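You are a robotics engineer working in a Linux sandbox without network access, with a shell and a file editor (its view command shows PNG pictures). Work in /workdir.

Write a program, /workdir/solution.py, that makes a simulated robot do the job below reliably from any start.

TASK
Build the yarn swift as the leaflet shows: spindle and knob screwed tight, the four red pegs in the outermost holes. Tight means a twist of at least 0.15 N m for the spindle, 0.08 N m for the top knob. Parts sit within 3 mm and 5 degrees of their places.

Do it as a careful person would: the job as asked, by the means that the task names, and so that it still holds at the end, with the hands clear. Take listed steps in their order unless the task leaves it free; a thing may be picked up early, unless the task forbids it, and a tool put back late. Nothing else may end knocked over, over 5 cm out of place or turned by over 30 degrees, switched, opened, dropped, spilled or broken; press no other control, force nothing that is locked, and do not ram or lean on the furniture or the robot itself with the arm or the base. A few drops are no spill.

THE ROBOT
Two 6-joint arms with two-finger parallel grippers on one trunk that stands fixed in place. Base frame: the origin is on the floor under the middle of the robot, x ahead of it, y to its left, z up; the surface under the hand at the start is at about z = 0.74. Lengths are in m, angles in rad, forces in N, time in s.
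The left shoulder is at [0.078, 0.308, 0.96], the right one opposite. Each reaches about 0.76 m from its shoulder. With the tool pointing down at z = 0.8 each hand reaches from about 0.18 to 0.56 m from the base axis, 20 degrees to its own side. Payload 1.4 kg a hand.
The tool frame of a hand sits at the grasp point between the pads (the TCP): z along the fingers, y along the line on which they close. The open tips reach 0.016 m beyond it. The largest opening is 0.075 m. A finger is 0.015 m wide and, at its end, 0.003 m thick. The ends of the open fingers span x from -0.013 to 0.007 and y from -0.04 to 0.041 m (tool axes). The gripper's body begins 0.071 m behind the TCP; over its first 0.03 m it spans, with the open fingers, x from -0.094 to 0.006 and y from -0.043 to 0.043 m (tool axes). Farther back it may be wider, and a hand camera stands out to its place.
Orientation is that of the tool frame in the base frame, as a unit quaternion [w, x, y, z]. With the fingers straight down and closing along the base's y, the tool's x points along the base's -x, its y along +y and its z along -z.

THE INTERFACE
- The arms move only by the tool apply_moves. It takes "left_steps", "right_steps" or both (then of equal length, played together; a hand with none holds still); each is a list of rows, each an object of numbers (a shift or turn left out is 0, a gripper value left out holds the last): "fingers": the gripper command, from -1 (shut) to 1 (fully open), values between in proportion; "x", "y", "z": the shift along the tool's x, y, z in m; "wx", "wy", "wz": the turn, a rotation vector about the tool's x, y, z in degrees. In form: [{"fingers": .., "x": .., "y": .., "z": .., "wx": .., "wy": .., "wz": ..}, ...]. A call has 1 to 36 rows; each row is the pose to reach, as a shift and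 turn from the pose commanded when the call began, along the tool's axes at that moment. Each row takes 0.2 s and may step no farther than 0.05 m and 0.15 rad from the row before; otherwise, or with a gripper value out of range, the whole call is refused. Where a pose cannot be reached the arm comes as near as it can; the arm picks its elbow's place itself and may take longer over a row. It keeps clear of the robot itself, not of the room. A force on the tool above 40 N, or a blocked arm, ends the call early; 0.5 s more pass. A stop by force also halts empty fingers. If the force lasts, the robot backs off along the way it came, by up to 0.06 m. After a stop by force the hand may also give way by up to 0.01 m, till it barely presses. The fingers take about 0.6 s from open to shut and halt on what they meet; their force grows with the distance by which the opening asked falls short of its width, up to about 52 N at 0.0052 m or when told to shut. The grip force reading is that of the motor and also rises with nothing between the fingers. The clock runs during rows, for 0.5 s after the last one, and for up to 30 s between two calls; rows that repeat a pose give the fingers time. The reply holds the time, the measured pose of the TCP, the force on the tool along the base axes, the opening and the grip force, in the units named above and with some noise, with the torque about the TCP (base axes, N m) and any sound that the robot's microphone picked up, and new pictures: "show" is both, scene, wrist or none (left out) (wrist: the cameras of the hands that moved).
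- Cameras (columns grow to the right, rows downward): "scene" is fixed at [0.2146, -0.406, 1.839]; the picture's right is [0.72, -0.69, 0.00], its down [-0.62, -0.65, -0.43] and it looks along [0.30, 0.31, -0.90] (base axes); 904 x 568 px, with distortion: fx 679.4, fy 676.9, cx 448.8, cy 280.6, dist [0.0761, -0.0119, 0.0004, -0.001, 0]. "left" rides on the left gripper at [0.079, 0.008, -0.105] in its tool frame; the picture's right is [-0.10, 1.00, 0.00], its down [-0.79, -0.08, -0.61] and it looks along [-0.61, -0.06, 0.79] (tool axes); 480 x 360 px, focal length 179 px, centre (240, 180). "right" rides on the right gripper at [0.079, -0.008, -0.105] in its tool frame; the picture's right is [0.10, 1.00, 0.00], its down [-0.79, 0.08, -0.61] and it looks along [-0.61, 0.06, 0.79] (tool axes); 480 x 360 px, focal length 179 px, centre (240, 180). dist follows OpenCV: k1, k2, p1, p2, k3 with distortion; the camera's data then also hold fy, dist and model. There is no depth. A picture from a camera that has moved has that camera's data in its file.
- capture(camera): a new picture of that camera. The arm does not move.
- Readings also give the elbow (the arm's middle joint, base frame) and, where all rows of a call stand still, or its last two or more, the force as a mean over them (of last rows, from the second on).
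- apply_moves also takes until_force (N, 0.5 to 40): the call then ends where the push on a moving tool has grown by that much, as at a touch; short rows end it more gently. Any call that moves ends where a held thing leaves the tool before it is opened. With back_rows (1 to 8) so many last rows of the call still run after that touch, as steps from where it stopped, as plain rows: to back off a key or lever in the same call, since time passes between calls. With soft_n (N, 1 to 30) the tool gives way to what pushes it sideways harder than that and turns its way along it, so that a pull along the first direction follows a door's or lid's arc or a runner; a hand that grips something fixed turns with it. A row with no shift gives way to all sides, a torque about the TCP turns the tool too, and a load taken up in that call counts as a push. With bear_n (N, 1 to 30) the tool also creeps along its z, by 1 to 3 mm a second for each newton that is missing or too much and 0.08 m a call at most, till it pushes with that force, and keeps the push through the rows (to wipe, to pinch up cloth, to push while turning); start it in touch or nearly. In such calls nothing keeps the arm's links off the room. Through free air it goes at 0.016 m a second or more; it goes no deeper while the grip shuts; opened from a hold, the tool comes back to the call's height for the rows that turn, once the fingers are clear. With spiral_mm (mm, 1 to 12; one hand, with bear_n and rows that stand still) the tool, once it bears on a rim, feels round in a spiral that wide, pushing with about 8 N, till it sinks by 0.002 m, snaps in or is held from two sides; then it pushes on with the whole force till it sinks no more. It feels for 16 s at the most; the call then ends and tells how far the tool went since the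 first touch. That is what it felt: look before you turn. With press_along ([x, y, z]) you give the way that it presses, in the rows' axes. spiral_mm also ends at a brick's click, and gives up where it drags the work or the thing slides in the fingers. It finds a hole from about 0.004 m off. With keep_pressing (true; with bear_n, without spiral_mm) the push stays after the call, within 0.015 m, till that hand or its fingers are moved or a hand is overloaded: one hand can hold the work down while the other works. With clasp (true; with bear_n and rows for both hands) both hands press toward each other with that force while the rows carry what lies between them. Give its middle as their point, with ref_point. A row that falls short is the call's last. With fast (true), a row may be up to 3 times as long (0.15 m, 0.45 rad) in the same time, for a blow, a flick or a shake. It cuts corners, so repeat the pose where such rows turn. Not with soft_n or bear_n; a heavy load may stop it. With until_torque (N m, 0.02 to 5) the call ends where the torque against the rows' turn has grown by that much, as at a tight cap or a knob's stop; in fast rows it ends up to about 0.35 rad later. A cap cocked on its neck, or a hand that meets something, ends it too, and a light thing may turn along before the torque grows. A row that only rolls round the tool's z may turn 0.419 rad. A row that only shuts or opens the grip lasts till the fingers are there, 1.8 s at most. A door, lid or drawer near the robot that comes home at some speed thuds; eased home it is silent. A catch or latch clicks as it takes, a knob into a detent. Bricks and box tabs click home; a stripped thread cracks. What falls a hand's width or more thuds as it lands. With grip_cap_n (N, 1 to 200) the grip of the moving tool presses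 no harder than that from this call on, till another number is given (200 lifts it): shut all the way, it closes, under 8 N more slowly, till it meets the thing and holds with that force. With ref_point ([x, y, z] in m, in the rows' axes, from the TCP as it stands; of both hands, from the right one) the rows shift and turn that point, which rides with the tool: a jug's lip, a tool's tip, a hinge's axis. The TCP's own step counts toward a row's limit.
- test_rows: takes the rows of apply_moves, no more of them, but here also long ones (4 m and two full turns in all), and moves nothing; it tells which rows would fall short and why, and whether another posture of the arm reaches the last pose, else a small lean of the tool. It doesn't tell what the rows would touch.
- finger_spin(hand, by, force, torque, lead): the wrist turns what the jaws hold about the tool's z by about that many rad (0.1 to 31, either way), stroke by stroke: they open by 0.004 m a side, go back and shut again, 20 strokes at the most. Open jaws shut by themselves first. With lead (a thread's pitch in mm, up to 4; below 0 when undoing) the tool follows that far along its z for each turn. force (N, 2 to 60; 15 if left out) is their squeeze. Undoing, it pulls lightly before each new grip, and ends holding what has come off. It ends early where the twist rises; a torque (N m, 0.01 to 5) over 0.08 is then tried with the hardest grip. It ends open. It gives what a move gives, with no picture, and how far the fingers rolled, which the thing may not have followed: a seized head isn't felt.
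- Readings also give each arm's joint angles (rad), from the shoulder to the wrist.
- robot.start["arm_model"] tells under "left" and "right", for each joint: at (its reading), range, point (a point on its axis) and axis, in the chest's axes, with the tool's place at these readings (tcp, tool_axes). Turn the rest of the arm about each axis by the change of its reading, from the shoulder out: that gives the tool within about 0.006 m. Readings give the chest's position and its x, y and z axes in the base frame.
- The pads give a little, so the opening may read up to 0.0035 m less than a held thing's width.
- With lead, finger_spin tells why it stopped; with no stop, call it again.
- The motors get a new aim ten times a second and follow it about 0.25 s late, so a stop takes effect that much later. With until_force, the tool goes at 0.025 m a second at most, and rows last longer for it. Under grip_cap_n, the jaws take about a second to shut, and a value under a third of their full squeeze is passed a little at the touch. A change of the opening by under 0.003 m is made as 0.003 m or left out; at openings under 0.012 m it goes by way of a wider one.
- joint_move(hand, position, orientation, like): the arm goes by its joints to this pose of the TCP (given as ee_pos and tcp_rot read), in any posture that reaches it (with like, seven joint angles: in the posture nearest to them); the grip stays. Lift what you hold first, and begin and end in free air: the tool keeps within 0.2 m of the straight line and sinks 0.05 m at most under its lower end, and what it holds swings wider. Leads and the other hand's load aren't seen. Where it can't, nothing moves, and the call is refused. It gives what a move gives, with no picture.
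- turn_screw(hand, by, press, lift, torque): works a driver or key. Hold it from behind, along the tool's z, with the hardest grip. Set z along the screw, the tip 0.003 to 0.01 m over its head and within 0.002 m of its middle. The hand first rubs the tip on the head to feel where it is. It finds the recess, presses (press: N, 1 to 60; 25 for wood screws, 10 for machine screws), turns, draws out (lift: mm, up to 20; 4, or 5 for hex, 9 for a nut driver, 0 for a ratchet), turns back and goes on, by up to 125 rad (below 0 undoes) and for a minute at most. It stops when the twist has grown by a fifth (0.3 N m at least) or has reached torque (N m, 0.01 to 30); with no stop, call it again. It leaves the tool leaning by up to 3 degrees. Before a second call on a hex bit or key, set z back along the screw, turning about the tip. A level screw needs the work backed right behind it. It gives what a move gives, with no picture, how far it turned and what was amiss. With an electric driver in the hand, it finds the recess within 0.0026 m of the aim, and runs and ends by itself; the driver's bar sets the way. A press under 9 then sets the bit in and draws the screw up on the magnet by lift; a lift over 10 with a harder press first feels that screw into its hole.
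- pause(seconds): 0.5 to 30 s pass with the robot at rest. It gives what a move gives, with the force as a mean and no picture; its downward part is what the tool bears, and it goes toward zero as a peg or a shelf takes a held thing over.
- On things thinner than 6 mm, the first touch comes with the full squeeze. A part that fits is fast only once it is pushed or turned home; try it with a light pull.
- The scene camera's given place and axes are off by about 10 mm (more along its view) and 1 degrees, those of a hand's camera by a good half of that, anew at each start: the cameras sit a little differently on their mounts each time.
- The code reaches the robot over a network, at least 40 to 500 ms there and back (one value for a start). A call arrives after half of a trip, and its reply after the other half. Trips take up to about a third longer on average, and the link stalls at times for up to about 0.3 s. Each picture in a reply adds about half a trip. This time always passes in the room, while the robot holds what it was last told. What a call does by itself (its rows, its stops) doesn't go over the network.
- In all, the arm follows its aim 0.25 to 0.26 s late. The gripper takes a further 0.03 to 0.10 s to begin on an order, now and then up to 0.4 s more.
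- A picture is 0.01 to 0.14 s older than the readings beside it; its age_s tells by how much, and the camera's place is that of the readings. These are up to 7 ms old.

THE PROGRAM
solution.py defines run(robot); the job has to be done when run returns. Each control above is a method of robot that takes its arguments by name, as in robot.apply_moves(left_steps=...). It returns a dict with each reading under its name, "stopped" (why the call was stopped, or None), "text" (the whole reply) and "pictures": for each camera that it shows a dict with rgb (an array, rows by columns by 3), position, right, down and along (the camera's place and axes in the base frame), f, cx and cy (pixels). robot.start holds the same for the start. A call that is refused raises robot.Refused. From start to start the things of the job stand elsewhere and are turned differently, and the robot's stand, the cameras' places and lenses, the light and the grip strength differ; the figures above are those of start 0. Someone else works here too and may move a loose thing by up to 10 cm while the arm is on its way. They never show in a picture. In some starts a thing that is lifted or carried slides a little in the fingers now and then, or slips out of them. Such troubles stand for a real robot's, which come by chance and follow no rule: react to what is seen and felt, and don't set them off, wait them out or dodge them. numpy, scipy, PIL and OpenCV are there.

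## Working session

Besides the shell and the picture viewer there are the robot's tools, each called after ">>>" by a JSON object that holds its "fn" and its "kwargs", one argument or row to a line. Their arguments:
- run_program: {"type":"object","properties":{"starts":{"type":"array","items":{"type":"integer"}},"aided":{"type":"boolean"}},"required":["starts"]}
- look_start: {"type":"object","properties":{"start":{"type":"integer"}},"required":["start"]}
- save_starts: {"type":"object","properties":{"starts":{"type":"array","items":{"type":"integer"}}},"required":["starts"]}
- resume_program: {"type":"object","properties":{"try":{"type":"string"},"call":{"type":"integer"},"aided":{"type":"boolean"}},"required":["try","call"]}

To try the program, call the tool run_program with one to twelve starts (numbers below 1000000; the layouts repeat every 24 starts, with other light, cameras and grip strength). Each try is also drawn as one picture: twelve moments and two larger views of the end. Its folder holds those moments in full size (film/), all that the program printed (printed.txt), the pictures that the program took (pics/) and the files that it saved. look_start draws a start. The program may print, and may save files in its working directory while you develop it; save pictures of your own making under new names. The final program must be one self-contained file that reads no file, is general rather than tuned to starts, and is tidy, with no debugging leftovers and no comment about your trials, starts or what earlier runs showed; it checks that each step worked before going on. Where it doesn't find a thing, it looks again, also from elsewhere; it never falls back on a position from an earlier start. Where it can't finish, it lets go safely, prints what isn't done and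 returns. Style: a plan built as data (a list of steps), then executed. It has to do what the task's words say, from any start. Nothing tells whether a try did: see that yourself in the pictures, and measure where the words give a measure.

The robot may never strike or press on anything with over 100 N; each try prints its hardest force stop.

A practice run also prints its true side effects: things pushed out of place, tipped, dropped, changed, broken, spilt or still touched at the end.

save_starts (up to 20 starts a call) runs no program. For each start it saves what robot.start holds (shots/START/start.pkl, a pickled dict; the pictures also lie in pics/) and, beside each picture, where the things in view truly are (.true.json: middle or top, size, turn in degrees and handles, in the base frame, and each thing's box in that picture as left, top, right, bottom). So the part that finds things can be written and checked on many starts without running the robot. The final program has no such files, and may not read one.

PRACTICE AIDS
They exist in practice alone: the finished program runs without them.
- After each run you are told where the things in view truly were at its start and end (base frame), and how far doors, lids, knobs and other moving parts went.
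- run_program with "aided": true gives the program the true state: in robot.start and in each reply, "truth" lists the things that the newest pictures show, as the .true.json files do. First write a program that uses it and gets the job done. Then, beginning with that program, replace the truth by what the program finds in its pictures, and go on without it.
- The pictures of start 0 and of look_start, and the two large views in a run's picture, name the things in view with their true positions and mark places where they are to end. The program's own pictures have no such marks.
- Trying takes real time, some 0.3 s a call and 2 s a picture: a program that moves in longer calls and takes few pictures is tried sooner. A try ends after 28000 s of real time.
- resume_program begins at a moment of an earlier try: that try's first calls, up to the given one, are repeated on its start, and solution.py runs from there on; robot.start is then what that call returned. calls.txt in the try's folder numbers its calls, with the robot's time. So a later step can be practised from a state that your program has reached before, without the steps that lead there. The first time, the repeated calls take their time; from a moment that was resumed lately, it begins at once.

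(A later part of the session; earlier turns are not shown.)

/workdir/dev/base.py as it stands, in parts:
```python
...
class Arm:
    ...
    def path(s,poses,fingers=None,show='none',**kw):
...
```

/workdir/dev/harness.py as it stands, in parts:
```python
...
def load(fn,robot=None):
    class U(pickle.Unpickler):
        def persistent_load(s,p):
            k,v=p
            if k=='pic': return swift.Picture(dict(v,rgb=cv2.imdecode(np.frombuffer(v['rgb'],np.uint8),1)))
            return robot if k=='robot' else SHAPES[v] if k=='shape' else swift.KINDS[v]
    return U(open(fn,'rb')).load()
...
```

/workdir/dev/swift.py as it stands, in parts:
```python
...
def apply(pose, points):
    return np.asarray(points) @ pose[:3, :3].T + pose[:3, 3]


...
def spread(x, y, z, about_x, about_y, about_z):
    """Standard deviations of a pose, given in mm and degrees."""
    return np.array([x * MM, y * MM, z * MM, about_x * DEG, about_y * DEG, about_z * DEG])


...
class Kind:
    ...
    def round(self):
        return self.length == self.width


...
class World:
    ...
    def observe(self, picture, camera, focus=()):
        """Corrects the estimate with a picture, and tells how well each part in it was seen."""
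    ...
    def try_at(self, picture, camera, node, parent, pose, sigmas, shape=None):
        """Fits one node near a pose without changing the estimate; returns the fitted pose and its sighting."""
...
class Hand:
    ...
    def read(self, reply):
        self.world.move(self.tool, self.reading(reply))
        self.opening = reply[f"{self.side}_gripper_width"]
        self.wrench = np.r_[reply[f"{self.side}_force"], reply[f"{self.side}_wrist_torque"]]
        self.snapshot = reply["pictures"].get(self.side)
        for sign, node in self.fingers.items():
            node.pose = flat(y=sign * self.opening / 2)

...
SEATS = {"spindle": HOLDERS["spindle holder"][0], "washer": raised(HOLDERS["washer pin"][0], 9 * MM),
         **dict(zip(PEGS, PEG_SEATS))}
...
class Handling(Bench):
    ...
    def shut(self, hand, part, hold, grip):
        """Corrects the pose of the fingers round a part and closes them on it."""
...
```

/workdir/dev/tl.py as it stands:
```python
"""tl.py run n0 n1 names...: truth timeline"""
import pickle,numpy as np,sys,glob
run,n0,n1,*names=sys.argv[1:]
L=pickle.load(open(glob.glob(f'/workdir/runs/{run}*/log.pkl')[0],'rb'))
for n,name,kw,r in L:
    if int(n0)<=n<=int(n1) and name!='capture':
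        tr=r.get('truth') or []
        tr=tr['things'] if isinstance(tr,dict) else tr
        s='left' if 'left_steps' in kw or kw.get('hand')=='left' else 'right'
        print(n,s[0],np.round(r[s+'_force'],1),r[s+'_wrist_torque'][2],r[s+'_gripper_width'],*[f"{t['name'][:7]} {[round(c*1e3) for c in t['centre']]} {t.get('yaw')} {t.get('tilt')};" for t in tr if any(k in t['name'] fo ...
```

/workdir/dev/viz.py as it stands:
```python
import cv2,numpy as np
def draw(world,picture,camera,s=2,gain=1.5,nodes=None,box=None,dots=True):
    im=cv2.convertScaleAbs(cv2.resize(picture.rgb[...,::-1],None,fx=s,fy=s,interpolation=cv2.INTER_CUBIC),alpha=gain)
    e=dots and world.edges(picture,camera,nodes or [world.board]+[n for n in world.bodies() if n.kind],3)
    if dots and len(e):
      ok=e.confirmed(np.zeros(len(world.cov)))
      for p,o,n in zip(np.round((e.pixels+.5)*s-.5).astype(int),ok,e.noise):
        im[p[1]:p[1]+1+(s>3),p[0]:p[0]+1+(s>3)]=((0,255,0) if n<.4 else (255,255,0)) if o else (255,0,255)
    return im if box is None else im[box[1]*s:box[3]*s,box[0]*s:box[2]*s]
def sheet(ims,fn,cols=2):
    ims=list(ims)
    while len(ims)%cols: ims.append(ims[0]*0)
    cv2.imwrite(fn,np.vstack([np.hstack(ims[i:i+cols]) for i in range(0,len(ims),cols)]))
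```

View /workdir/tmp/w1.png

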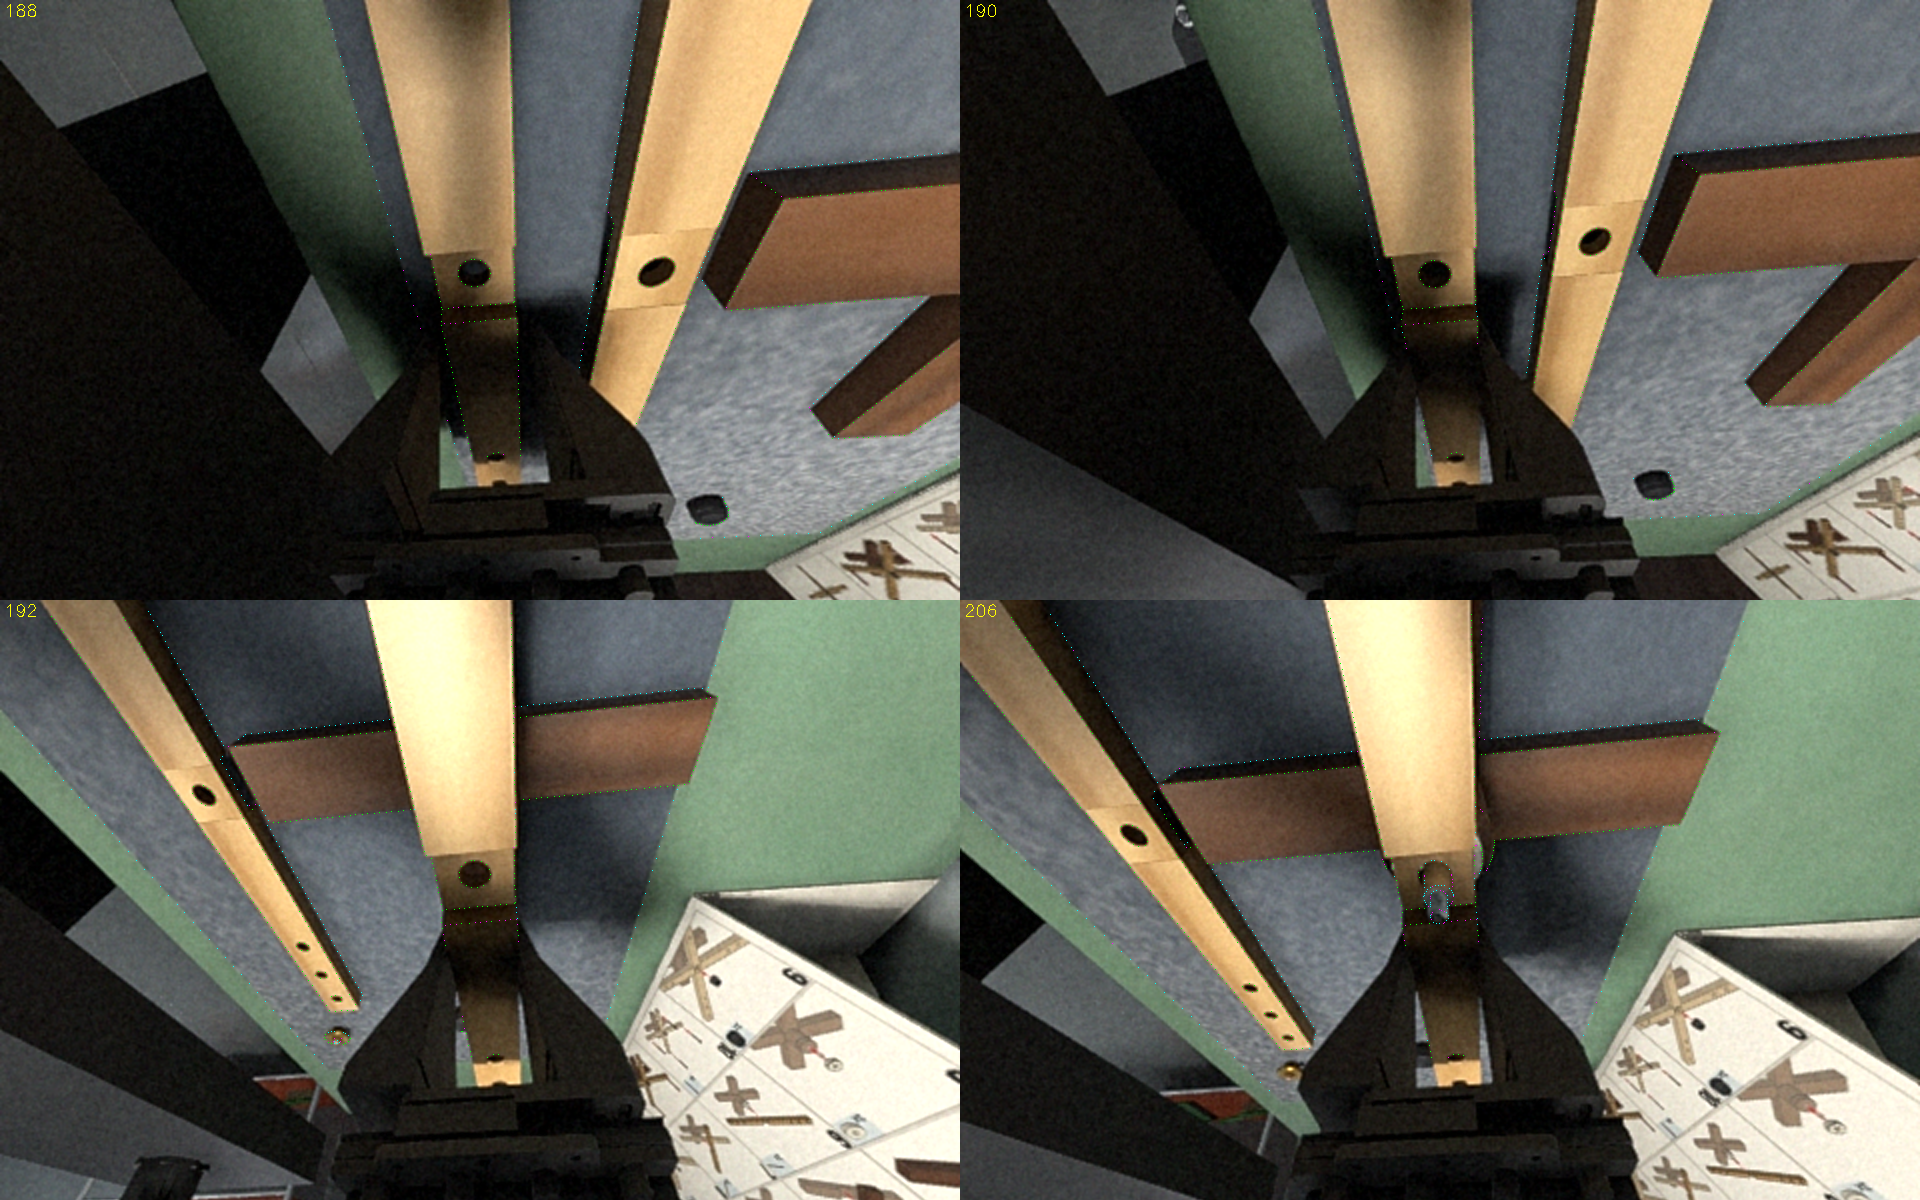

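View /workdir/tmp/w.png

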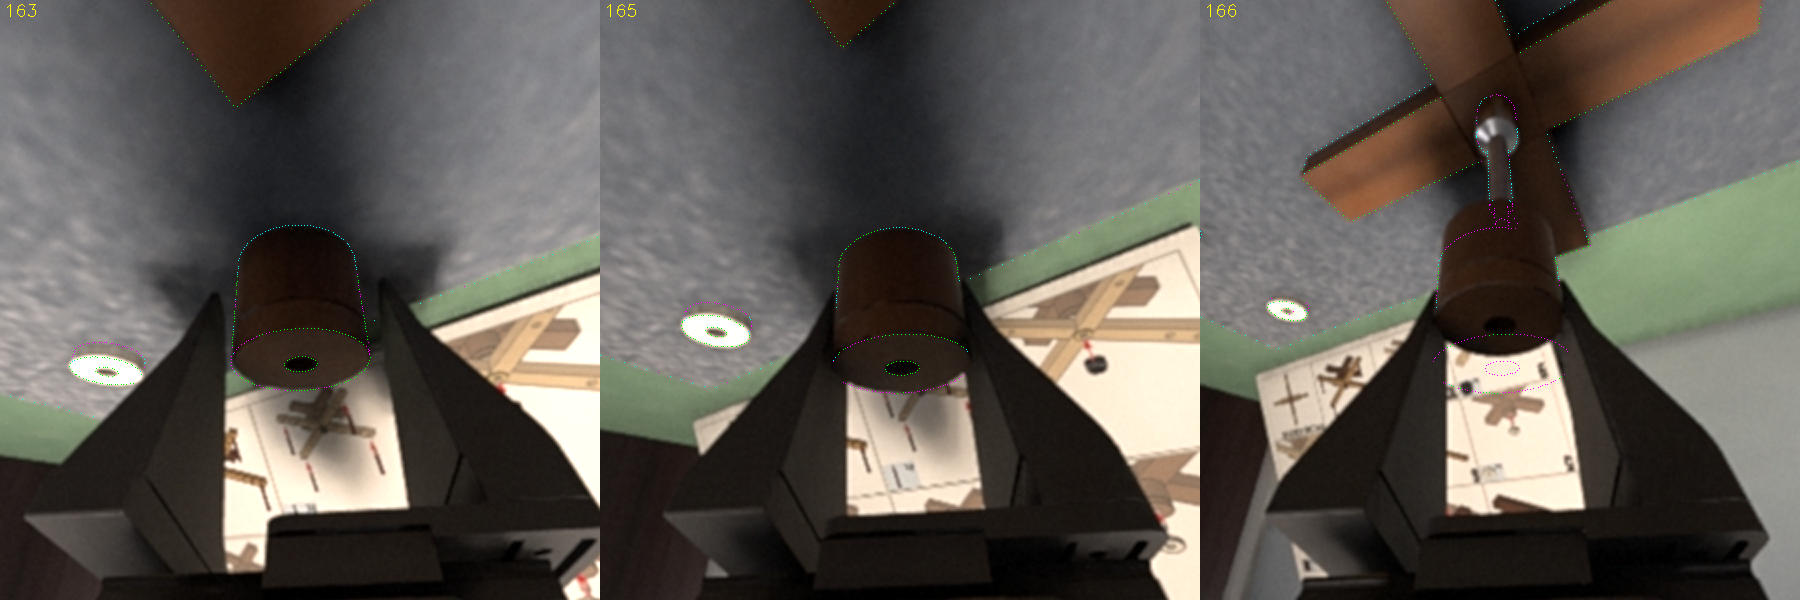

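```bash
cd /workdir && cat > dev/slips.py <<'E'
"""slips.py runglob: in-hand motion of held parts and jumps of untouched parts, from the truth"""
import pickle,numpy as np,sys,glob
from scipy.spatial.transform import Rotation as R
np.set_printoptions(precision=0,suppress=True)
for d in sorted(glob.glob(f'/workdir/runs/{sys.argv[1]}*')):
    try: L=pickle.load(open(d+'/log.pkl','rb'))
    except Exception: continue
    print('##',d.split('/')[-1]);last={};held={'left':None,'right':None};shut={'left':False,'right':False}
    for n,name,kw,r in L:
        if name=='apply_moves':
            for s in shut:
                g=[row['fingers'] for row in kw.get(s+'_steps',[]) if 'fingers' in row]
                if g: shut[s]=g[-1]<=-1;held[s]=None
        if 'left the tool' in r.get('text',''): print('  ',n,'LEFT THE TOOL')
        tr=r.get('truth') or []
        tr=tr['things'] if isinstance(tr,dict) else tr
        if 'left_ee_pos' in r: rd=r
        for t in tr:
            if 'size' not in t or t['name'] in('work board','swift leaflet'): continue
            c=np.array(t['centre']);near=False
            for s in shut:
                w,*v=rd[s+'_tcp_rot'];rel=R.from_quat([*v,w]).inv().apply(c-rd[s+'_ee_pos'])*1e3
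                near|=np.linalg.norm(rel)<130
                if shut[s] and (held[s] is None and abs(rel[1])<22 and np.linalg.norm(rel)<95 and abs(rd[s+'_gripper_width']-t['size'][1])<.011 or held[s] and held[s][0]==t['name'] and np.linalg.norm(rel-held[s][1])<45):
                    if held[s] and np.linalg.norm(rel-held[s][1])>4.5 or held[s] and abs(t['tilt']-held[s][2])>5: print('  ',n,s,t['name'],'moved in hand',rel-held[s][1],'tilt',held[s][2],'->',t['tilt'],'z',t['centre'][2],'t',round(rd['time']-held[s][3],1))
                    held[s]=(t['name'],rel,t['tilt'],rd['time'])
            if t['name']!='skein peg':
                if t['name'] in last and np.linalg.norm(c-last[t['name']][0])>.012 and c[2]<.78 and last[t['name']][0][2]<.78 and not any(h and h[0]==t['name'] for h in held.values()): print('  ',n,t['name'],'jumped',(c-last[t['name']][0])*1e3,'since',last[t['name']][1],'tilt',t['tilt'])
                last[t['name']]=(c,n)
E
python dev/slips.py 04[12] | grep -v "foot jumped" | cut -c1-150 | head -90
```

```text
## 041_start1
   22 right cross foot moved in hand [-11. -24.  -2.] tilt 0 -> 0 z 0.797 t 6.2
## 041_start14
   18 right cross foot moved in hand [-4. -5.  7.] tilt 0 -> 1 z 0.797 t 8.3
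## 041_start19
   17 right cross foot moved in hand [-1. -3.  4.] tilt 0 -> 0 z 0.797 t 7.9
## 041_start5
## 042_start24
   64 left spindle moved in hand [10. -3. -1.] tilt 0 -> 0 z 0.813 t 5.8
   69 left spindle moved in hand [ 9. -3. -2.] tilt 0 -> 0 z 0.813 t 5.8
   74 left spindle moved in hand [ 9. -2. -2.] tilt 0 -> 0 z 0.813 t 5.7
   79 left spindle moved in hand [ 8. -4. -1.] tilt 0 -> 0 z 0.812 t 5.8
   86 left spindle moved in hand [ 9. -2. -2.] tilt 0 -> 0 z 0.812 t 5.7
   93 left spindle moved in hand [10. -2. -2.] tilt 0 -> 0 z 0.811 t 5.8
   100 left spindle moved in hand [ 9. -3. -2.] tilt 0 -> 0 z 0.811 t 5.8
   106 left spindle moved in hand [11. -3. -2.] tilt 0 -> 0 z 0.81 t 5.7
   112 left spindle moved in hand [ 9. -2. -2.] tilt 0 -> 0 z 0.81 t 5.8
   117 left spindle moved in hand [10. -2. -2.] tilt 0 -> 0 z 0.809 t 5.8
   125 left spindle moved in hand [10. -2. -3.] tilt 0 -> 0 z 0.809 t 5.8
   131 left spindle moved in hand [ 9. -3. -1.] tilt 0 -> 0 z 0.808 t 5.8
   137 left spindle moved in hand [ 8.  2. -1.] tilt 0 -> 0 z 0.808 t 3.4
   225 left lower arm moved in hand [-5. -5.  1.] tilt 0 -> 0 z 0.874 t 5.7
   248 left upper arm moved in hand [-9.  1. -0.] tilt 0 -> 1 z 0.866 t 8.3
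## 042_start27
   49 right cross foot moved in hand [ 1. -3.  4.] tilt 0 -> 1 z 0.797 t 5.6
   89 left spindle moved in hand [-13.   1.   2.] tilt 0 -> 0 z 0.813 t 6.4
   94 left spindle moved in hand [-13.   1.   1.] tilt 0 -> 0 z 0.813 t 6.4
   99 left spindle moved in hand [-13.   1.   2.] tilt 0 -> 0 z 0.812 t 6.4
   104 left spindle moved in hand [-13.   1.   0.] tilt 0 -> 0 z 0.812 t 6.5
   110 left spindle moved in hand [-14.   2.   2.] tilt 0 -> 0 z 0.811 t 6.4
   115 left spindle moved in hand [-13.   1.   1.] tilt 0 -> 0 z 0.811 t 6.4
   120 left spindle moved in hand [-13.   2.   2.] tilt 0 -> 0 z 0.81 t 6.4
   125 left spindle moved in hand [-13.   2.   1.] tilt 0 -> 0 z 0.81 t 6.4
   131 left spindle moved in hand [-11.   0.   2.] tilt 0 -> 0 z 0.809 t 6.3
   136 left spindle moved in hand [-12.   1.   2.] tilt 0 -> 0 z 0.808 t 6.4
   141 left spindle moved in hand [-9. -5.  3.] tilt 0 -> 0 z 0.808 t 4.6
   236 left upper arm moved in hand [11. -3. -3.] tilt 0 -> 0 z 0.874 t 7.6
   260 right brass washer moved in hand [ 3. -2.  3.] tilt 3 -> 3 z 0.866 t 6.5
   288 left bearing ring moved in hand [-17.   9.   1.] tilt 0 -> 0 z 0.812 t 6.4
   293 left bearing ring moved in hand [-16.   9.   1.] tilt 0 -> 0 z 0.812 t 6.4
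   298 left bearing ring moved in hand [-16.  10.   1.] tilt 0 -> 0 z 0.812 t 6.4
   303 left bearing ring moved in hand [-17.   9.   1.] tilt 0 -> 0 z 0.812 t 6.4
   309 left bearing ring moved in hand [-16.  10.   1.] tilt 0 -> 0 z 0.812 t 6.5
   314 left bearing ring moved in hand [-17.  10.   1.] tilt 0 -> 0 z 0.812 t 6.4
   319 left bearing ring moved in hand [-17.   9.   1.] tilt 0 -> 0 z 0.812 t 6.4
   324 left bearing ring moved in hand [-17.   9.   1.] tilt 0 -> 0 z 0.812 t 6.4
   330 left bearing ring moved in hand [-15.   8.   1.] tilt 0 -> 0 z 0.812 t 6.4
   335 left bearing ring moved in hand [-17.   8.   1.] tilt 0 -> 0 z 0.812 t 6.3
   340 left bearing ring moved in hand [-17.  -0.   3.] tilt 0 -> 0 z 0.812 t 4.6
   376 left skein peg moved in hand [11.  1. 24.] tilt 0 -> 0 z 0.796 t 1.6
## 042_start29
   22 right cross foot moved in hand [ 2. -2.  4.] tilt 0 -> 1 z 0.8 t 6.3
   53 left spindle moved in hand [ 8. -5. -2.] tilt 0 -> 0 z 0.813 t 5.3
   59 left spindle moved in hand [ 8. -6. -3.] tilt 0 -> 0 z 0.813 t 5.4
   64 left spindle moved in hand [ 8. -6. -3.] tilt 0 -> 0 z 0.813 t 5.3
   71 left spindle moved in hand [10. -6. -3.] tilt 0 -> 0 z 0.812 t 5.4
   79 left spindle moved in hand [10. -6. -4.] tilt 0 -> 0 z 0.812 t 5.3
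   87 left spindle moved in hand [10. -5. -3.] tilt 0 -> 0 z 0.811 t 5.3
   92 left spindle moved in hand [ 9. -6. -4.] tilt 0 -> 0 z 0.811 t 5.3
   97 left spindle moved in hand [10. -6. -2.] tilt 0 -> 0 z 0.81 t 5.3
   105 left spindle moved in hand [ 8. -5. -3.] tilt 0 -> 0 z 0.81 t 5.3
   112 left spindle moved in hand [10. -6. -4.] tilt 0 -> 0 z 0.81 t 5.4
   117 left spindle moved in hand [ 9. -5. -3.] tilt 0 -> 0 z 0.809 t 5.3
   123 left spindle moved in hand [ 9. -4. -3.] tilt 0 -> 0 z 0.809 t 5.3
   130 left spindle moved in hand [ 9. -5. -3.] tilt 0 -> 0 z 0.808 t 5.3
   136 left spindle moved in hand [ 9.  1. -2.] tilt 0 -> 0 z 0.808 t 3.6
   146 left spindle moved in hand [ 3. -2.  3.] tilt 0 -> 0 z 0.808 t 1.3
   168 left wooden collar moved in hand [-2. -4.  1.] tilt 1 -> 0 z 0.889 t 3.6
   209 left lower arm moved in hand [-13.   2.   4.] tilt 0 -> 1 z 0.887 t 5.8
   210 left lower arm moved in hand [-2. -5.  8.] tilt 1 -> 3 z 0.863 t 5.4
   226 left upper arm moved in hand [-4.  4.  1.] tilt 0 -> 6 z 0.911 t 4.8
   227 left upper arm moved in hand [-4.  3.  0.] tilt 6 -> 1 z 0.86 t 4.7
   422 left bearing ring moved in hand [ 15. -10.  -3.] tilt 0 -> 0 z 0.812 t 6.6
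   427 left bearing ring moved in hand [ 15. -10.  -3.] tilt 0 -> 0 z 0.812 t 6.7
   432 left bearing ring moved in hand [ 15. -10.  -3.] tilt 0 -> 0 z 0.812 t 6.6
   437 left bearing ring moved in hand [15. -9. -3.] tilt 0 -> 0 z 0.812 t 6.8
   444 left bearing ring moved in hand [ 17. -10.  -3.] tilt 0 -> 0 z 0.812 t 6.6
   449 left bearing ring moved in hand [15. -9. -3.] tilt 0 -> 0 z 0.812 t 6.5
   454 left bearing ring moved in hand [ 15. -10.  -3.] tilt 0 -> 0 z 0.812 t 6.5
   459 left bearing ring moved in hand [16. -9. -4.] tilt 0 -> 0 z 0.812 t 6.5
   465 left bearing ring moved in hand [16. -9. -3.] tilt 0 -> 0 z 0.812 t 6.7
   471 left bearing ring moved in hand [14. -8. -3.] tilt 0 -> 0 z 0.812 t 6.5
   476 left bearing ring moved in hand [14.  1. -4.] tilt 0 -> 0 z 0.812 t 4.8
   501 left skein peg moved in hand [11.  1. 20.] tilt 0 -> 0 z 0.796 t 1.8
## 042_start32
   22 right cross foot moved in hand [ -5. -26.   1.] tilt 0 -> 0 z 0.797 t 5.6
   37 left spindle moved in hand [2. 5. 0.] tilt 2 -> 1 z 0.841 t 3.1
   55 right spindle moved in hand [-25. -18.   4.] tilt 0 -> 0 z 0.813 t 6.6
   60 right spindle moved in hand [-27. -18.   4.] tilt 0 -> 0 z 0.813 t 6.7
   66 right spindle moved in hand [-27. -19.   5.] tilt 0 -> 0 z 0.812 t 6.7
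```

```bash
cd /workdir && python - <<'E'
import re
s=open('dev/slips.py').read()
s=s.replace("        tr=r.get('truth') or []\n","        tr=(r.get('truth') or []) if name=='capture' or kw.get('show') else []\n")
s=s.replace("if shut[s] and (held[s] is None","if shut[s] and not(t['name'] in('spindle','bearing ring') and t['tilt']==0 and .807<c[2]<.815) and (held[s] is None")
s=s.replace(">4.5 or",">7 or")
open('dev/slips.py','w').write(s)
E
python dev/slips.py 04[12] | grep -v "foot jumped" | cut -c1-150 | head -70; python dev/tl.py 042_start40 150 175 collar | cut -c1-120 | awk 'NR<14'; grep -n '!!' runs/042_start{29,40,27}/trace.txt | sed 's/:.*!!/ !!/' | cut -c1-200
```

```text
## 041_start1
   22 right cross foot moved in hand [-11. -24.  -2.] tilt 0 -> 0 z 0.797 t 6.2
## 041_start14
   18 right cross foot moved in hand [-4. -5.  7.] tilt 0 -> 1 z 0.797 t 8.3
## 041_start19
## 041_start5
## 042_start24
   225 left lower arm moved in hand [-5. -5.  1.] tilt 0 -> 0 z 0.874 t 5.7
   248 left upper arm moved in hand [-9.  1. -0.] tilt 0 -> 1 z 0.866 t 8.3
## 042_start27
   236 left upper arm moved in hand [11. -3. -3.] tilt 0 -> 0 z 0.874 t 7.6
## 042_start29
   209 left lower arm moved in hand [-13.   2.   4.] tilt 0 -> 1 z 0.887 t 5.8
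   210 left lower arm moved in hand [-2. -5.  8.] tilt 1 -> 3 z 0.863 t 5.4
   226 left upper arm moved in hand [-4.  4.  1.] tilt 0 -> 6 z 0.911 t 4.8
## 042_start32
   22 right cross foot moved in hand [ -5. -26.   1.] tilt 0 -> 0 z 0.797 t 5.6
   157 right wooden collar moved in hand [  3. -10.   0.] tilt 0 -> 0 z 0.884 t 4.2
   178 right bearing ring moved in hand [  4. -18.  -1.] tilt 0 -> 1 z 0.862 t 4.6
   213 right lower arm moved in hand [-11.  12.   2.] tilt 0 -> 0 z 0.867 t 5.7
   233 right upper arm moved in hand [-23. -12.   6.] tilt 0 -> 1 z 0.866 t 7.9
   270 right brass washer moved in hand [  8. -17.  -0.] tilt 1 -> 2 z 0.868 t 6.5
   285 right top knob moved in hand [  8. -18.  -0.] tilt 0 -> 1 z 0.872 t 4.7
## 042_start36
   22 right cross foot moved in hand [6. 2. 4.] tilt 0 -> 0 z 0.794 t 6.7
   164 right bearing ring moved in hand [-1.  8.  3.] tilt 0 -> 1 z 0.867 t 5.9
   209 left lower arm moved in hand [-3.  1.  5.] tilt 1 -> 11 z 0.872 t 8.7
   210 left lower arm moved in hand [ 2.  0. -2.] tilt 11 -> 3 z 0.862 t 5.0
   212 left lower arm moved in hand [-6.  3. -6.] tilt 3 -> 3 z 0.964 t 10.6
   214 left lower arm moved in hand [ 5. -4.  4.] tilt 3 -> 21 z 0.872 t 12.6
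   216 left lower arm moved in hand [ -9.   3. -10.] tilt 21 -> 17 z 0.967 t 12.2
   218 left lower arm moved in hand [ 0. -1. -5.] tilt 17 -> 42 z 0.895 t 10.6
   219 left lower arm moved in hand [1. 0. 7.] tilt 42 -> 41 z 0.885 t 7.3
   221 left lower arm moved in hand [-1.  2.  0.] tilt 41 -> 29 z 0.964 t 10.6
   229 left lower arm moved in hand [ 2. -1.  4.] tilt 28 -> 35 z 0.876 t 13.7
   231 left lower arm moved in hand [-2.  2. -3.] tilt 35 -> 24 z 0.964 t 11.9
   233 left lower arm moved in hand [ 4. -3. 13.] tilt 24 -> 16 z 0.869 t 12.9
   233 upper arm jumped [-29.  -2.   0.] since 231 tilt 0
   236 left lower arm moved in hand [-3.  1. -6.] tilt 17 -> 9 z 0.963 t 10.5
   242 left lower arm moved in hand [ 1. -1. -5.] tilt 10 -> 33 z 0.871 t 11.6
## 042_start40
## 042_start43
   18 right cross foot moved in hand [-1. -5.  6.] tilt 0 -> 3 z 0.793 t 8.2
   166 left wooden collar moved in hand [ 4.  0. 13.] tilt 0 -> 4 z 0.874 t 4.6
## 042_start45
150 l [-4.8  2.3 13.4] 0.35 0.0187 wooden  [580, -85, 768] 26.0 0; 
151 l [ 1.1 -0.5  0.8] 0.06 0.0187 wooden  [580, -85, 768] 26.0 0; 
152 l [ 3.  -0.8 -0.2] 0.01 0.0337 wooden  [580, -85, 768] 26.0 0; 
154 l [-1.2  0.5 -0.2] 0.08 0.0337 wooden  [580, -85, 768] 26.0 0; 
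155 l [-1.3  0.8 -0.1] 0.04 0.0337 wooden  [580, -85, 768] 26.0 0; 
156 l [ 0.7 -0.8 -1.1] -0.01 0.0337 wooden  [580, -85, 768] 26.0 0; 
157 l [2.7 1.1 0.8] 0.04 0.0337 wooden  [580, -85, 768] 26.0 0; 
158 r [-6.1 -1.6  0.4] 0.03 0.0585 wooden  [580, -85, 768] 26.0 0; 
159 r [ 0.4 -0.4  1.1] -0.02 0.0585 wooden  [580, -85, 768] 26.0 0; 
160 r [2.8 1.  0.6] 0.04 0.0585 wooden  [580, -85, 768] 26.0 0; 
161 r [-1.7 -0.6  2.4] 0.0 0.0428 wooden  [580, -85, 768] 26.0 0; 
162 r [ 1.8  1.1 -1.9] 0.02 0.0425 wooden  [581, -84, 781] 29.0 1; 
163 r [ 0.  -0.7 -1.5] -0.01 0.0564 wooden  [581, -82, 768] 29.0 0; 
runs/042_start29/trace.txt !! 7 @363 the upper arm does not go home in fit>bring>place>sink [([536, 60, 838], 17.0, 0)]
runs/042_start29/trace.txt !! 14 @513 the peg 1 does not sit right in peg>fit>bring>place [([428, -90, 868], -151.0, 0)]
runs/042_start29/trace.txt !! 14 @539 the peg 1 does not sit right in peg>fit>bring>place [([427, -89, 868], -152.0, 0)]
runs/042_start29/trace.txt !! 14 @562 the peg 1 does not sit right in peg>fit>bring>place [([424, -89, 868], -151.0, 0)]
runs/042_start40/trace.txt !! 4 @162 the collar is not where it was in fit>bring>take>sight [([581, -84, 781], 29.0, 1)]
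runs/042_start40/trace.txt !! 14 @519 the peg 1 does not sit right in peg>fit>bring>place [([394, -59, 868], -142.0, 0)]
runs/042_start40/trace.txt !! 14 @546 the peg 1 does not sit right in peg>fit>bring>place [([392, -60, 868], -142.0, 0)]
runs/042_start40/trace.txt !! 14 @567 the peg 1 does not sit right in peg>fit>bring>place [([393, -60, 868], -142.0, 0)]
runs/042_start27/trace.txt !! 0 @25 not found: spindle in survey>find [([435, 50, 763], -90.0, 0)]
runs/042_start27/trace.txt !! 14 @393 the peg 1 does not sit right in peg>fit>bring>place [([398, -74, 868], -139.0, 0)]
runs/042_start27/trace.txt !! 14 @419 the peg 1 does not sit right in peg>fit>bring>place [([398, -74, 868], -139.0, 0)]
runs/042_start27/trace.txt !! 14 @444 the peg 1 does not sit right in peg>fit>bring>place [([397, -74, 868], -139.0, 0)]
```

```bash
cd /workdir && awk '/^== 6/{f=1} /^== 8/{f=0} f' runs/042_start29/trace.txt | cut -c1-260 | awk 'NR<32 || NR>56' | head -60; python dev/tl.py 042_start29 225 245 arm foot | cut -c1-220 | awk '$1%2==0'; python dev/show.py 042_start40 160 162 -s 2 -c 3 -b 90,20,390,320; cp tmp/w.png tmp/w1.png;  python dev/show.py 042_start29 227 240 300 -s 1 -c 3
```

```text
== 6 put the lower arm on @202 t=381
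  carry left 3.14 False;   look[204] all 0.94 tool [ 0.8  1.8 -0.4 -2.2  0.6 -2.3] lower arm 197 0.99
   look[205] all 0.98 tool [ 0.6  0.9 -0.7 -0.9  0.7 -1.7] lower arm 196 0.97
   look[206] all 0.94 tool [ 0.4  0.4 -0.3  0.1 -0.1  0.6] lower arm 194 0.95
   look[208] all 0.97 tool [-1.   0.3  1.3 -1.  -2.9 -0.8] lower arm 157 0.94
   look[210] all 0.94 tool [ 2.   0.   1.2  2.2 -4.8  2.8] studded foot 0 0.00 lower arm 149 0.87
   look[211] all 0.89 tool [ 0.7  0.4  0.1  0.7 -3.8 -0.3] studded foot 4 0.75 lower arm 152 0.76
  21.2(-1.6,0.8);  8.9(-1.6,-0.5);   look[215] all 0.94 tool [-0.  -0.4 -0.7 -0.9  2.1 -1.9] studded foot 8 0.25 lower arm 135 0.87
  -0.5(0.3,0.3);   look[218] all 0.95 tool [-0.1 -0.4  0.7  0.6 -0.7 -0.3] studded foot 15 0.80 lower arm 169 0.92
  left [0.3, 0.2, -0.7, -10.2, 9.1, 4.4] 169 0.92;
   truth [([540, 60, 825], 89.0, 0)] foot [([540, 60, 764], -94.0, 0)] studd [-1, 0, -1] lower [-1, 0, 0]

== 7 lay the upper arm into the lower one @218 t=411
  carry left 1.97 False;   look[220] all 0.86 tool [ 1.7 -0.1 -1.6 -0.4  4.8 -2.8] upper arm 161 1.00
   look[221] all 0.85 tool [ 0.7  0.3 -1.3 -1.5  0.2 -0.6] upper arm 166 0.99
   look[222] all 0.88 tool [ 0.  -0.2 -0.9 -0.4  1.5  0.1] upper arm 176 0.98
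   look[225] all 0.86 tool [-0.5 -0.9  0.9  3.   2.6  1. ] upper arm 141 0.97
   look[227] all 0.94 tool [ 0.5 -0.2  0.4 -0.3  0.8  1.6] lower arm 308 0.97 upper arm 132 0.95
   look[228] all 0.96 tool [-0.1  0.7  0.5  1.4  1.  -3.2] lower arm 313 0.98 upper arm 133 0.95
  28.1(2.0,-0.9);  22.3(2.2,-0.3);  17.0(1.7,-0.8);  12.5(2.6,-1.1);   look[234] all 0.98 tool [ 0.6 -1.  -1.3 -1.7 -0.1  1.6] lower arm 299 0.97 upper arm 140 0.98
  13.0(2.3,-0.7);  10.2(-0.5,0.3);   look[237] all 0.98 tool [ 0.2 -0.4  0.1  2.7 -0.6  2.6] lower arm 286 0.97 upper arm 140 0.99
  8.5(0.2,-0.7);  12.6(0.4,0.1);   look[240] all 0.97 tool [-0.5  0.6 -0.1 -2.1  0.3 -2. ] lower arm 299 0.97 upper arm 138 0.99
  12.9(1.0,0.7);  12.0(-0.8,-1.1);  11.1(0.7,0.3);  17.6(2.0,-2.2);   look[245] all 0.97 tool [ 0.7 -0.6 -0.1  1.1 -1.7  1.7] lower arm 297 0.97 upper arm 138 1.00
  17.8(1.4,-1.5);  17.9(-0.4,2.2);  16.5(-1.6,-0.7);   look[249] all 0.97 tool [-0.  -0.4  0.2  0.3 -0.   0.4] lower arm 302 0.96 upper arm 139 0.99
  16.7(0.6,-0.1);  13.6(-1.4,0.8);   look[252] all 0.95 tool [ 0.1  0.1 -0.2 -0.2 -0.4 -0.3] lower arm 304 0.94 upper arm 139 0.98
  12.7(0.4,1.2);  12.8(-0.5,0.4);  12.8(-0.7,0.2);  17.7(0.8,-0.2);   look[257] all 0.94 tool [-0.4  0.5 -0.  -0.7  1.6 -0.3] lower arm 312 0.94 upper arm 139 0.99
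  17.0(1.7,0.6);  17.3(-0.7,-1.5);  17.1(0.7,0.9);   look[261] all 0.94 tool [-0.4  0.5  0.4 -0.3  2.6 -3.2] lower arm 295 0.92 upper arm 141 0.97
  14.9(0.5,-0.9);  12.8(-1.5,-0.0);  13.1(0.8,0.2);   look[265] all 0.87 tool [ 1.4 -0.4 -1.  -0.2  6.2  3.8] lower arm 117 0.90 upper arm 162 0.84
   look[266] all 0.93 tool [-0.2  0.9  0.7 -2.1  1.4 -0.2] lower arm 312 0.90 upper arm 138 0.99
  witness [0.5, 1.5, 13.2, 3.7, 12.5, 23.0];  13.2(-0.3,-1.6);  12.5(-1.2,1.4);  17.0(0.7,-2.5);   look[270] all 0.92 tool [ 0.3 -1.4 -1.4  3.  -2.8  1.1] lower arm 316 0.87 upper arm 138 0.99
  18.0(0.8,-3.2);  15.0(-1.5,1.5);   look[273] all 0.93 tool [ 0.2 -0.4  0.3 -2.2  2.2  2.1] lower arm 300 0.90 upper arm 138 0.98
== 7 lay the upper arm into the lower one @363 t=748
  carry left 0.8 False;   look[367] all 0.91 tool [-0.1 -1.8  0.2  2.6 -0.1 -0.1] lower arm 290 0.82 upper arm 124 0.98
   look[368] all 0.93 tool [ 1.1 -0.9  0.3  0.4  2.6  4.8] lower arm 297 0.87 upper arm 130 0.98
  22.3(-1.0,-0.1);  10.9(-0.5,0.4);   look[372] all 0.95 tool [-1.1  0.2 -0.3 -0.1 -0.1 -2.7] lower arm 282 0.93 upper arm 134 0.99
  0.6(0.1,0.7);   look[375] all 0.92 tool [ 0.3 -0.9  0.6  0.7  0.2 -1. ] lower arm 311 0.84 upper arm 144 0.99
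  left [0.2, -0.4, -0.2, 6.9, 5.9, 2.7] 144 0.99;
   truth [([538, 61, 825], 18.0, 0)] foot [([538, 60, 764], -94.0, 0)] studd [1, 1, -1] upper [0, 0, 0]

226 l [-6.6  4.  -3.5] -0.07 0.0276 studded [540, 60, 764] -94.0 0; cross f [540, 60, 758] -2.0 0; lower a [540, 60, 825] 89.0 0; upper a [453, 61, 911] -56.0 6; 
228 l [ 0.9 -0.6 -2.4] 0.01 0.0276 studded [540, 60, 764] -94.0 0; cross f [540, 60, 758] -2.0 0; lower a [540, 60, 825] 89.0 0; upper a [540, 60, 860] -1.0 0; 
230 l [ 1.1 -0.9  1. ] -0.03 0.0276 studded [540, 60, 764] -94.0 0; cross f [540, 60, 758] -2.0 0; lower a [540, 60, 825] 89.0 0; upper a [542, 60, 848] -1.0 1; 
232 l [ 1.7 -1.   2.3] 0.04 0.0276 studded [540, 60, 764] -94.0 0; cross f [540, 60, 758] -2.0 0; lower a [540, 59, 825] 89.0 0; upper a [542, 59, 838] -1.0 1; 
236 l [ 3.6 -2.3  5. ] 0.03 0.0276 studded [540, 60, 764] -94.0 0; cross f [540, 60, 758] -2.0 0; lower a [540, 60, 825] 90.0 0; upper a [540, 59, 834] -2.0 1; 
238 l [ 4.  -1.6  5. ] -0.01 0.0276 studded [540, 60, 764] -94.0 0; cross f [540, 60, 758] -2.0 0; lower a [540, 60, 825] 90.0 0; upper a [541, 61, 838] 0.0 1; 
242 l [-0.7  0.7  0.2] 0.03 0.0276 studded [540, 60, 764] -94.0 0; cross f [540, 60, 758] -2.0 0; lower a [540, 60, 825] 90.0 0; upper a [540, 60, 836] 0.0 1; 
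244 l [ 1.7 -1.7  1.5] 0.02 0.0276 studded [540, 60, 764] -94.0 0; cross f [540, 60, 758] -2.0 0; lower a [540, 60, 825] 90.0 0; upper a [541, 59, 843] 0.0 1; 
160 {'board': (54, 0.83), 'studded foot': (52, 0.63), 'cross foot': (50, 0.98), 'collar': (159, 0.87), 'ring': (139, 0.9)}
162 {'board': (63, 0.97), 'studded foot': (57, 0.79), 'cross foot': (50, 0.98), 'collar': (117, 0.28), 'ring': (144, 0.9)}
227 {'peg block': (53, 1.0), 'studded foot': (119, 0.98), 'lower arm': (308, 0.97), 'upper arm': (132, 0.95), 'knob': (44, 1.0), 'peg 3': (67, 0.87)}
240 {'peg block': (45, 1.0), 'studded foot': (136, 0.99), 'cross foot': (32, 1.0), 'lower arm': (299, 0.97), 'upper arm': (138, 0.99), 'peg 3': (41, 0.9)}
302 {'peg block': (45, 0.96), 'studded foot': (118, 0.97), 'cross foot': (34, 1.0), 'lower arm': (301, 0.92), 'upper arm': (138, 0.98), 'peg 3': (82, 0.85), 'peg 4': (72, 0.96)}
```

View /workdir/tmp/w1.png

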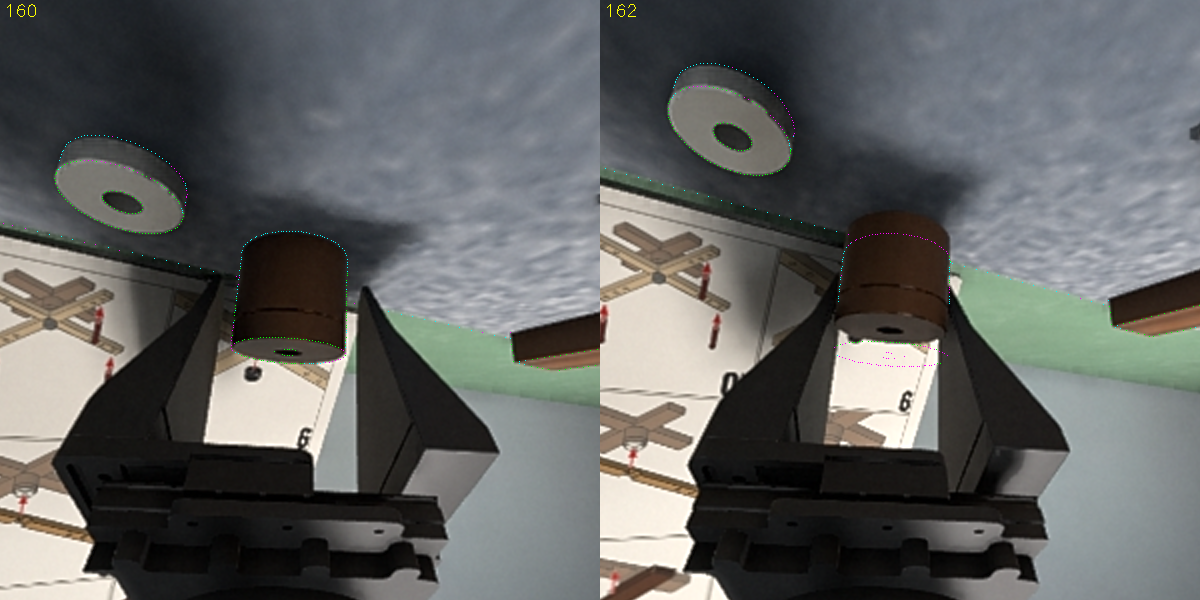

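View /workdir/tmp/w.png

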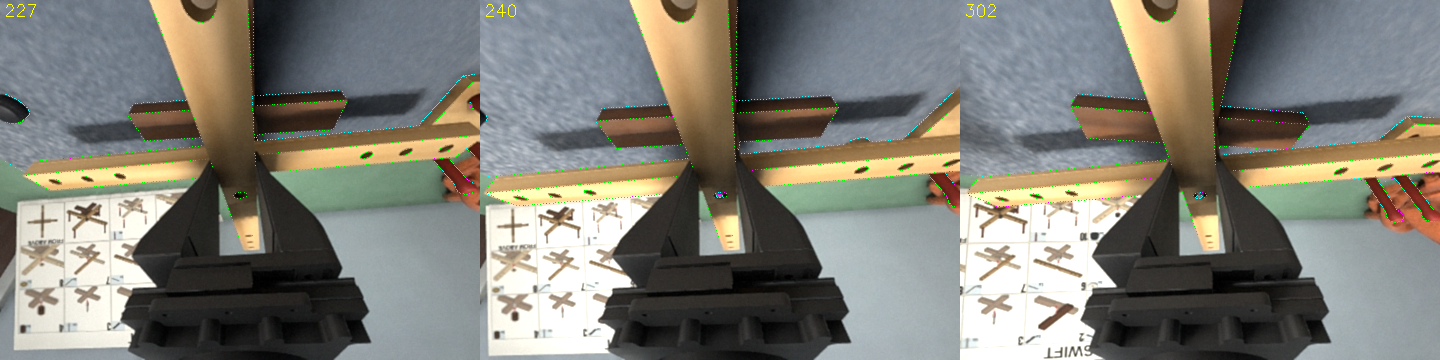

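```bash
cd /workdir && awk '/^== 12/{f=1} /^== 13/{f=0} f' runs/042_start40/trace.txt | sed 's/tool \[[^]]*\]//; s/;  / /g' | cut -c1-900 | head -30; for s in 24 27 29 32 36 40 43 45; do tail -1 runs/042_start$s/trace.txt | sed 's/\/[0-9]*s//g'; done
```

```text
== 12 screw the knob tight @290 t=567
   look[292] all 0.86  knob 57 0.67
   look[293] all 0.84  knob 71 0.68
   look[294] all 0.84  knob 82 0.78
  196:0.03 392:0.04 588:0.05 784:0.09  look[316] all 0.75  studded foot 58 0.66 knob 80 0.56
  980:0.03 1176:0.15 1372:0.10 1568:0.11  look[337] all 0.73  studded foot 63 0.57 knob 82 0.62
  1764:0.10 1960:0.16 2093:0.00 2100:0.09 2107:0.05 2114:0.03 2121:0.03 2128:0.06 2135:0.05 2142:0.06 2149:0.05 2156:0.05 2163:0.05 2170:0.02 2177:0.01 2184:0.04 2191:0.02 2198:0.04 2205:0.02 2212:0.06 2219:0.05 2226:0.08 2233:0.09 2240:0.06 2247:-0.02 2254:0.10 2261:0.05 2268:0.04 2275:0.05 2282:0.06 2289:0.08 2296:0.06 2303:0.06 2310:0.08 2317:0.04 2324:0.04 2331:0.02 2338:0.05 2345:0.08 2352:0.08  look[394] all 0.76  studded foot 32 1.00 knob 85 0.54
  2359:0.08 2366:0.05 2373:0.08 2380:0.06 2387:0.09 2394:0.04 2401:0.04 2408:0.05 2415:0.04 2422:0.10 2429:0.05 2436:0.04 2443:0.09 2450:0.09 2457:0.02 2464:0.06 2471:0.10 2478:0.09 2485:0.07 2492:0.10 2499:0.08 2506:0.07 2513:0.02 2520:0.05 2527:0.07 2534:0.03 2541:0.05 2548:0.03 2555:0.04 2562:0.10 2569:0.04 2576:0.07 2583:0.07 2590:0.08 2597:0.07 2604:0.03 2611:0.09 2618:0.06 2625:0.07 2632:0.06 2639:0.06 2646:0.05 2653:0.01 2660:0.06 2667:0.04 2674:0.07 2681:0.07 2688:0.05 2695:0.06 2702:0.02 2709:0.02 2716:0.07 2723:0.05 2730:0.05 2737:0.06 2744:0.05 2751:0.06 2758:0.02 2765:0.08 2772:0.03 2779:0.05 2786:0.04 2793:0.02 2800:0.07 2807:0.12 2814:0.07 2821:0.04 2828:0.04 2835:0.07 2842:0.06 2849:0.05 2856:0.06 2863:0.05 2870:0.07 2877:0.04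 2884:0.11 2891:0.13 2898:0.14 2905:0.20 2912:0.44  look[487] all 0.85  studded foot 32 1.00 knob 82 0.63
   look[490] all 0.81  studded foot 60 1.00 knob 46 0.61
  left [0.2, -0.7, -1.9, 1.2, -2.2, 0.0] 46 0.61;
   truth [([402, 131, 848], -78.0, 0)] foot [([402, 131, 764], -103.0, 0)] studd [-1, -1, -1] knob [0, -1, -1]

0@19 1@34 2@57 3@162 4@199 5@218 6@242 7@396
0@42 1@66 2@82 3@166 4@191 5@214 6@230 7@245 8@253 9@266 10@268 11@281 12@361 13@370 14@444
0@15 1@30 2@47 3@161 4@182 5@202 6@218 7@375 8@383 9@398 10@400 11@414 12@496 13@496 14@562
0@15 1@30 2@47 3@149 4@170 5@206 6@226 7@254 8@263 9@276 10@278 11@291 12@372 13@380 14@448
0@15 1@33 2@47 3@132 4@157 5@184 6@245
0@11 1@59 2@72 3@156 4@194 5@214 6@234 7@256 8@264 9@276 10@277 11@290 12@490 13@498 14@567
0@11 1@58 2@73 3@160 4@201
0@11 1@60 2@73 3@167 4@188 5@235 6@256 7@277 8@285 9@299 10@303 11@321 12@401 13@401 14@468
```

```bash
cd /workdir && cat > tmp/d2.py <<'E'
import sys,glob; sys.path.insert(0,'/workdir/dev')
from harness import *
from swift import *
for s in (24,27,29,32,36,40,43,45):
  out=[];prev=None
  for f in sorted(glob.glob(f'/workdir/runs/042_start{s}/obs/*.pkl'))[:24]:
    W,pic,cam,focus=load(f)
    un=[k.name for k in W.nodes if k.kind and not k.known]
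    if prev is not None: out.append(f"{pn}:"+','.join(k[:3] for k in prev if k not in un))
    prev,pn=un,f[-7:-4].lstrip('0')+cam.parent.name[0]
    if not un: break
  print(s,*out)
W,pic,cam,focus=load('/workdir/runs/042_start27/obs/0009.pkl')
for f in sorted(glob.glob(f'/workdir/runs/042_start27/obs/*.pkl'))[:18]:
    W,pic,cam,focus=load(f);W.observe(pic,cam)
    sp=[k for k in W.nodes if k.name=='spindle'][0]
    _,seen=W.try_at(pic,cam,sp,W.board,SEATS['spindle'],spread(5,5,1.5,.7,.7,0)/3);print(f[-8:-4],seen.count,round(seen.share,2),end='; ')
E
python tmp/d2.py;  python dev/show.py 042_start24 5 8 -s 2 -c 2
```

```text
24 3r:stu,cro,col,rin,kno,spi 4r: 5r:upp 8l:peg,peg,peg,peg 9l: 10l: 11l: 13r: 14r:low 16l: 18r: 19r:was
27 3r:stu,cro,upp,col,rin,was,kno,peg,peg,peg 4r: 5r: 8l:peg 9l: 10l: 11l: 13r: 15l:low 16l: 18r: 19r: 20r: 22l: 23l: 25r: 30l:spi
29 3r:stu,cro,upp,col,rin,kno,peg,peg,peg 4r: 5r: 8l:peg 9l: 10l: 11l:was,spi 13r: 15l:low
32 3r:stu,cro,upp,col,rin,was,kno,spi 4r: 5r: 8l:peg,peg,peg,peg 9l: 10l: 11l: 13r: 15l:low
36 3r:stu,upp,col,rin,kno,spi,peg,peg,peg 4r:cro 5r: 8l:peg 9l: 10l: 11l:was 13r: 15l:low
40 3r:stu,cro,low,upp,col,rin,kno,spi,peg,peg,peg,peg 4r: 5r: 8l: 9l: 10l: 11l:was
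43 3r:cro,low,upp,col,rin,kno,peg,peg,peg,peg 4r:stu 5r: 8l: 9l:spi 10l: 11l:was
45 3r:stu,cro,low,upp,col,rin,kno,peg,peg,peg,peg 4r: 5r: 8l:spi 9l: 10l: 11l:was
0003 59 0.44; 0004 0 0.0; 0005 0 0.0; 0008 0 0.0; 0009 59 0.46; 0010 23 0.57; 0011 56 0.43; 0013 69 0.36; 0015 15 0.6; 0016 23 0.87; 0018 0 0.0; 0019 0 0.0; 0020 37 0.3; 0022 0 0.0; 0023 79 0.51; 0025 0 0.0; 0030 63 0.54; 0035 56 0.43; 5 {'board': (70, 0.9), 'studded foot': (138, 0.92), 'collar': (40, 1.0)}
8 {'board': (62, 0.97), 'peg block': (139, 0.69), 'studded foot': (122, 0.93), 'upper arm': (184, 0.75), 'collar': (50, 0.98)}
```

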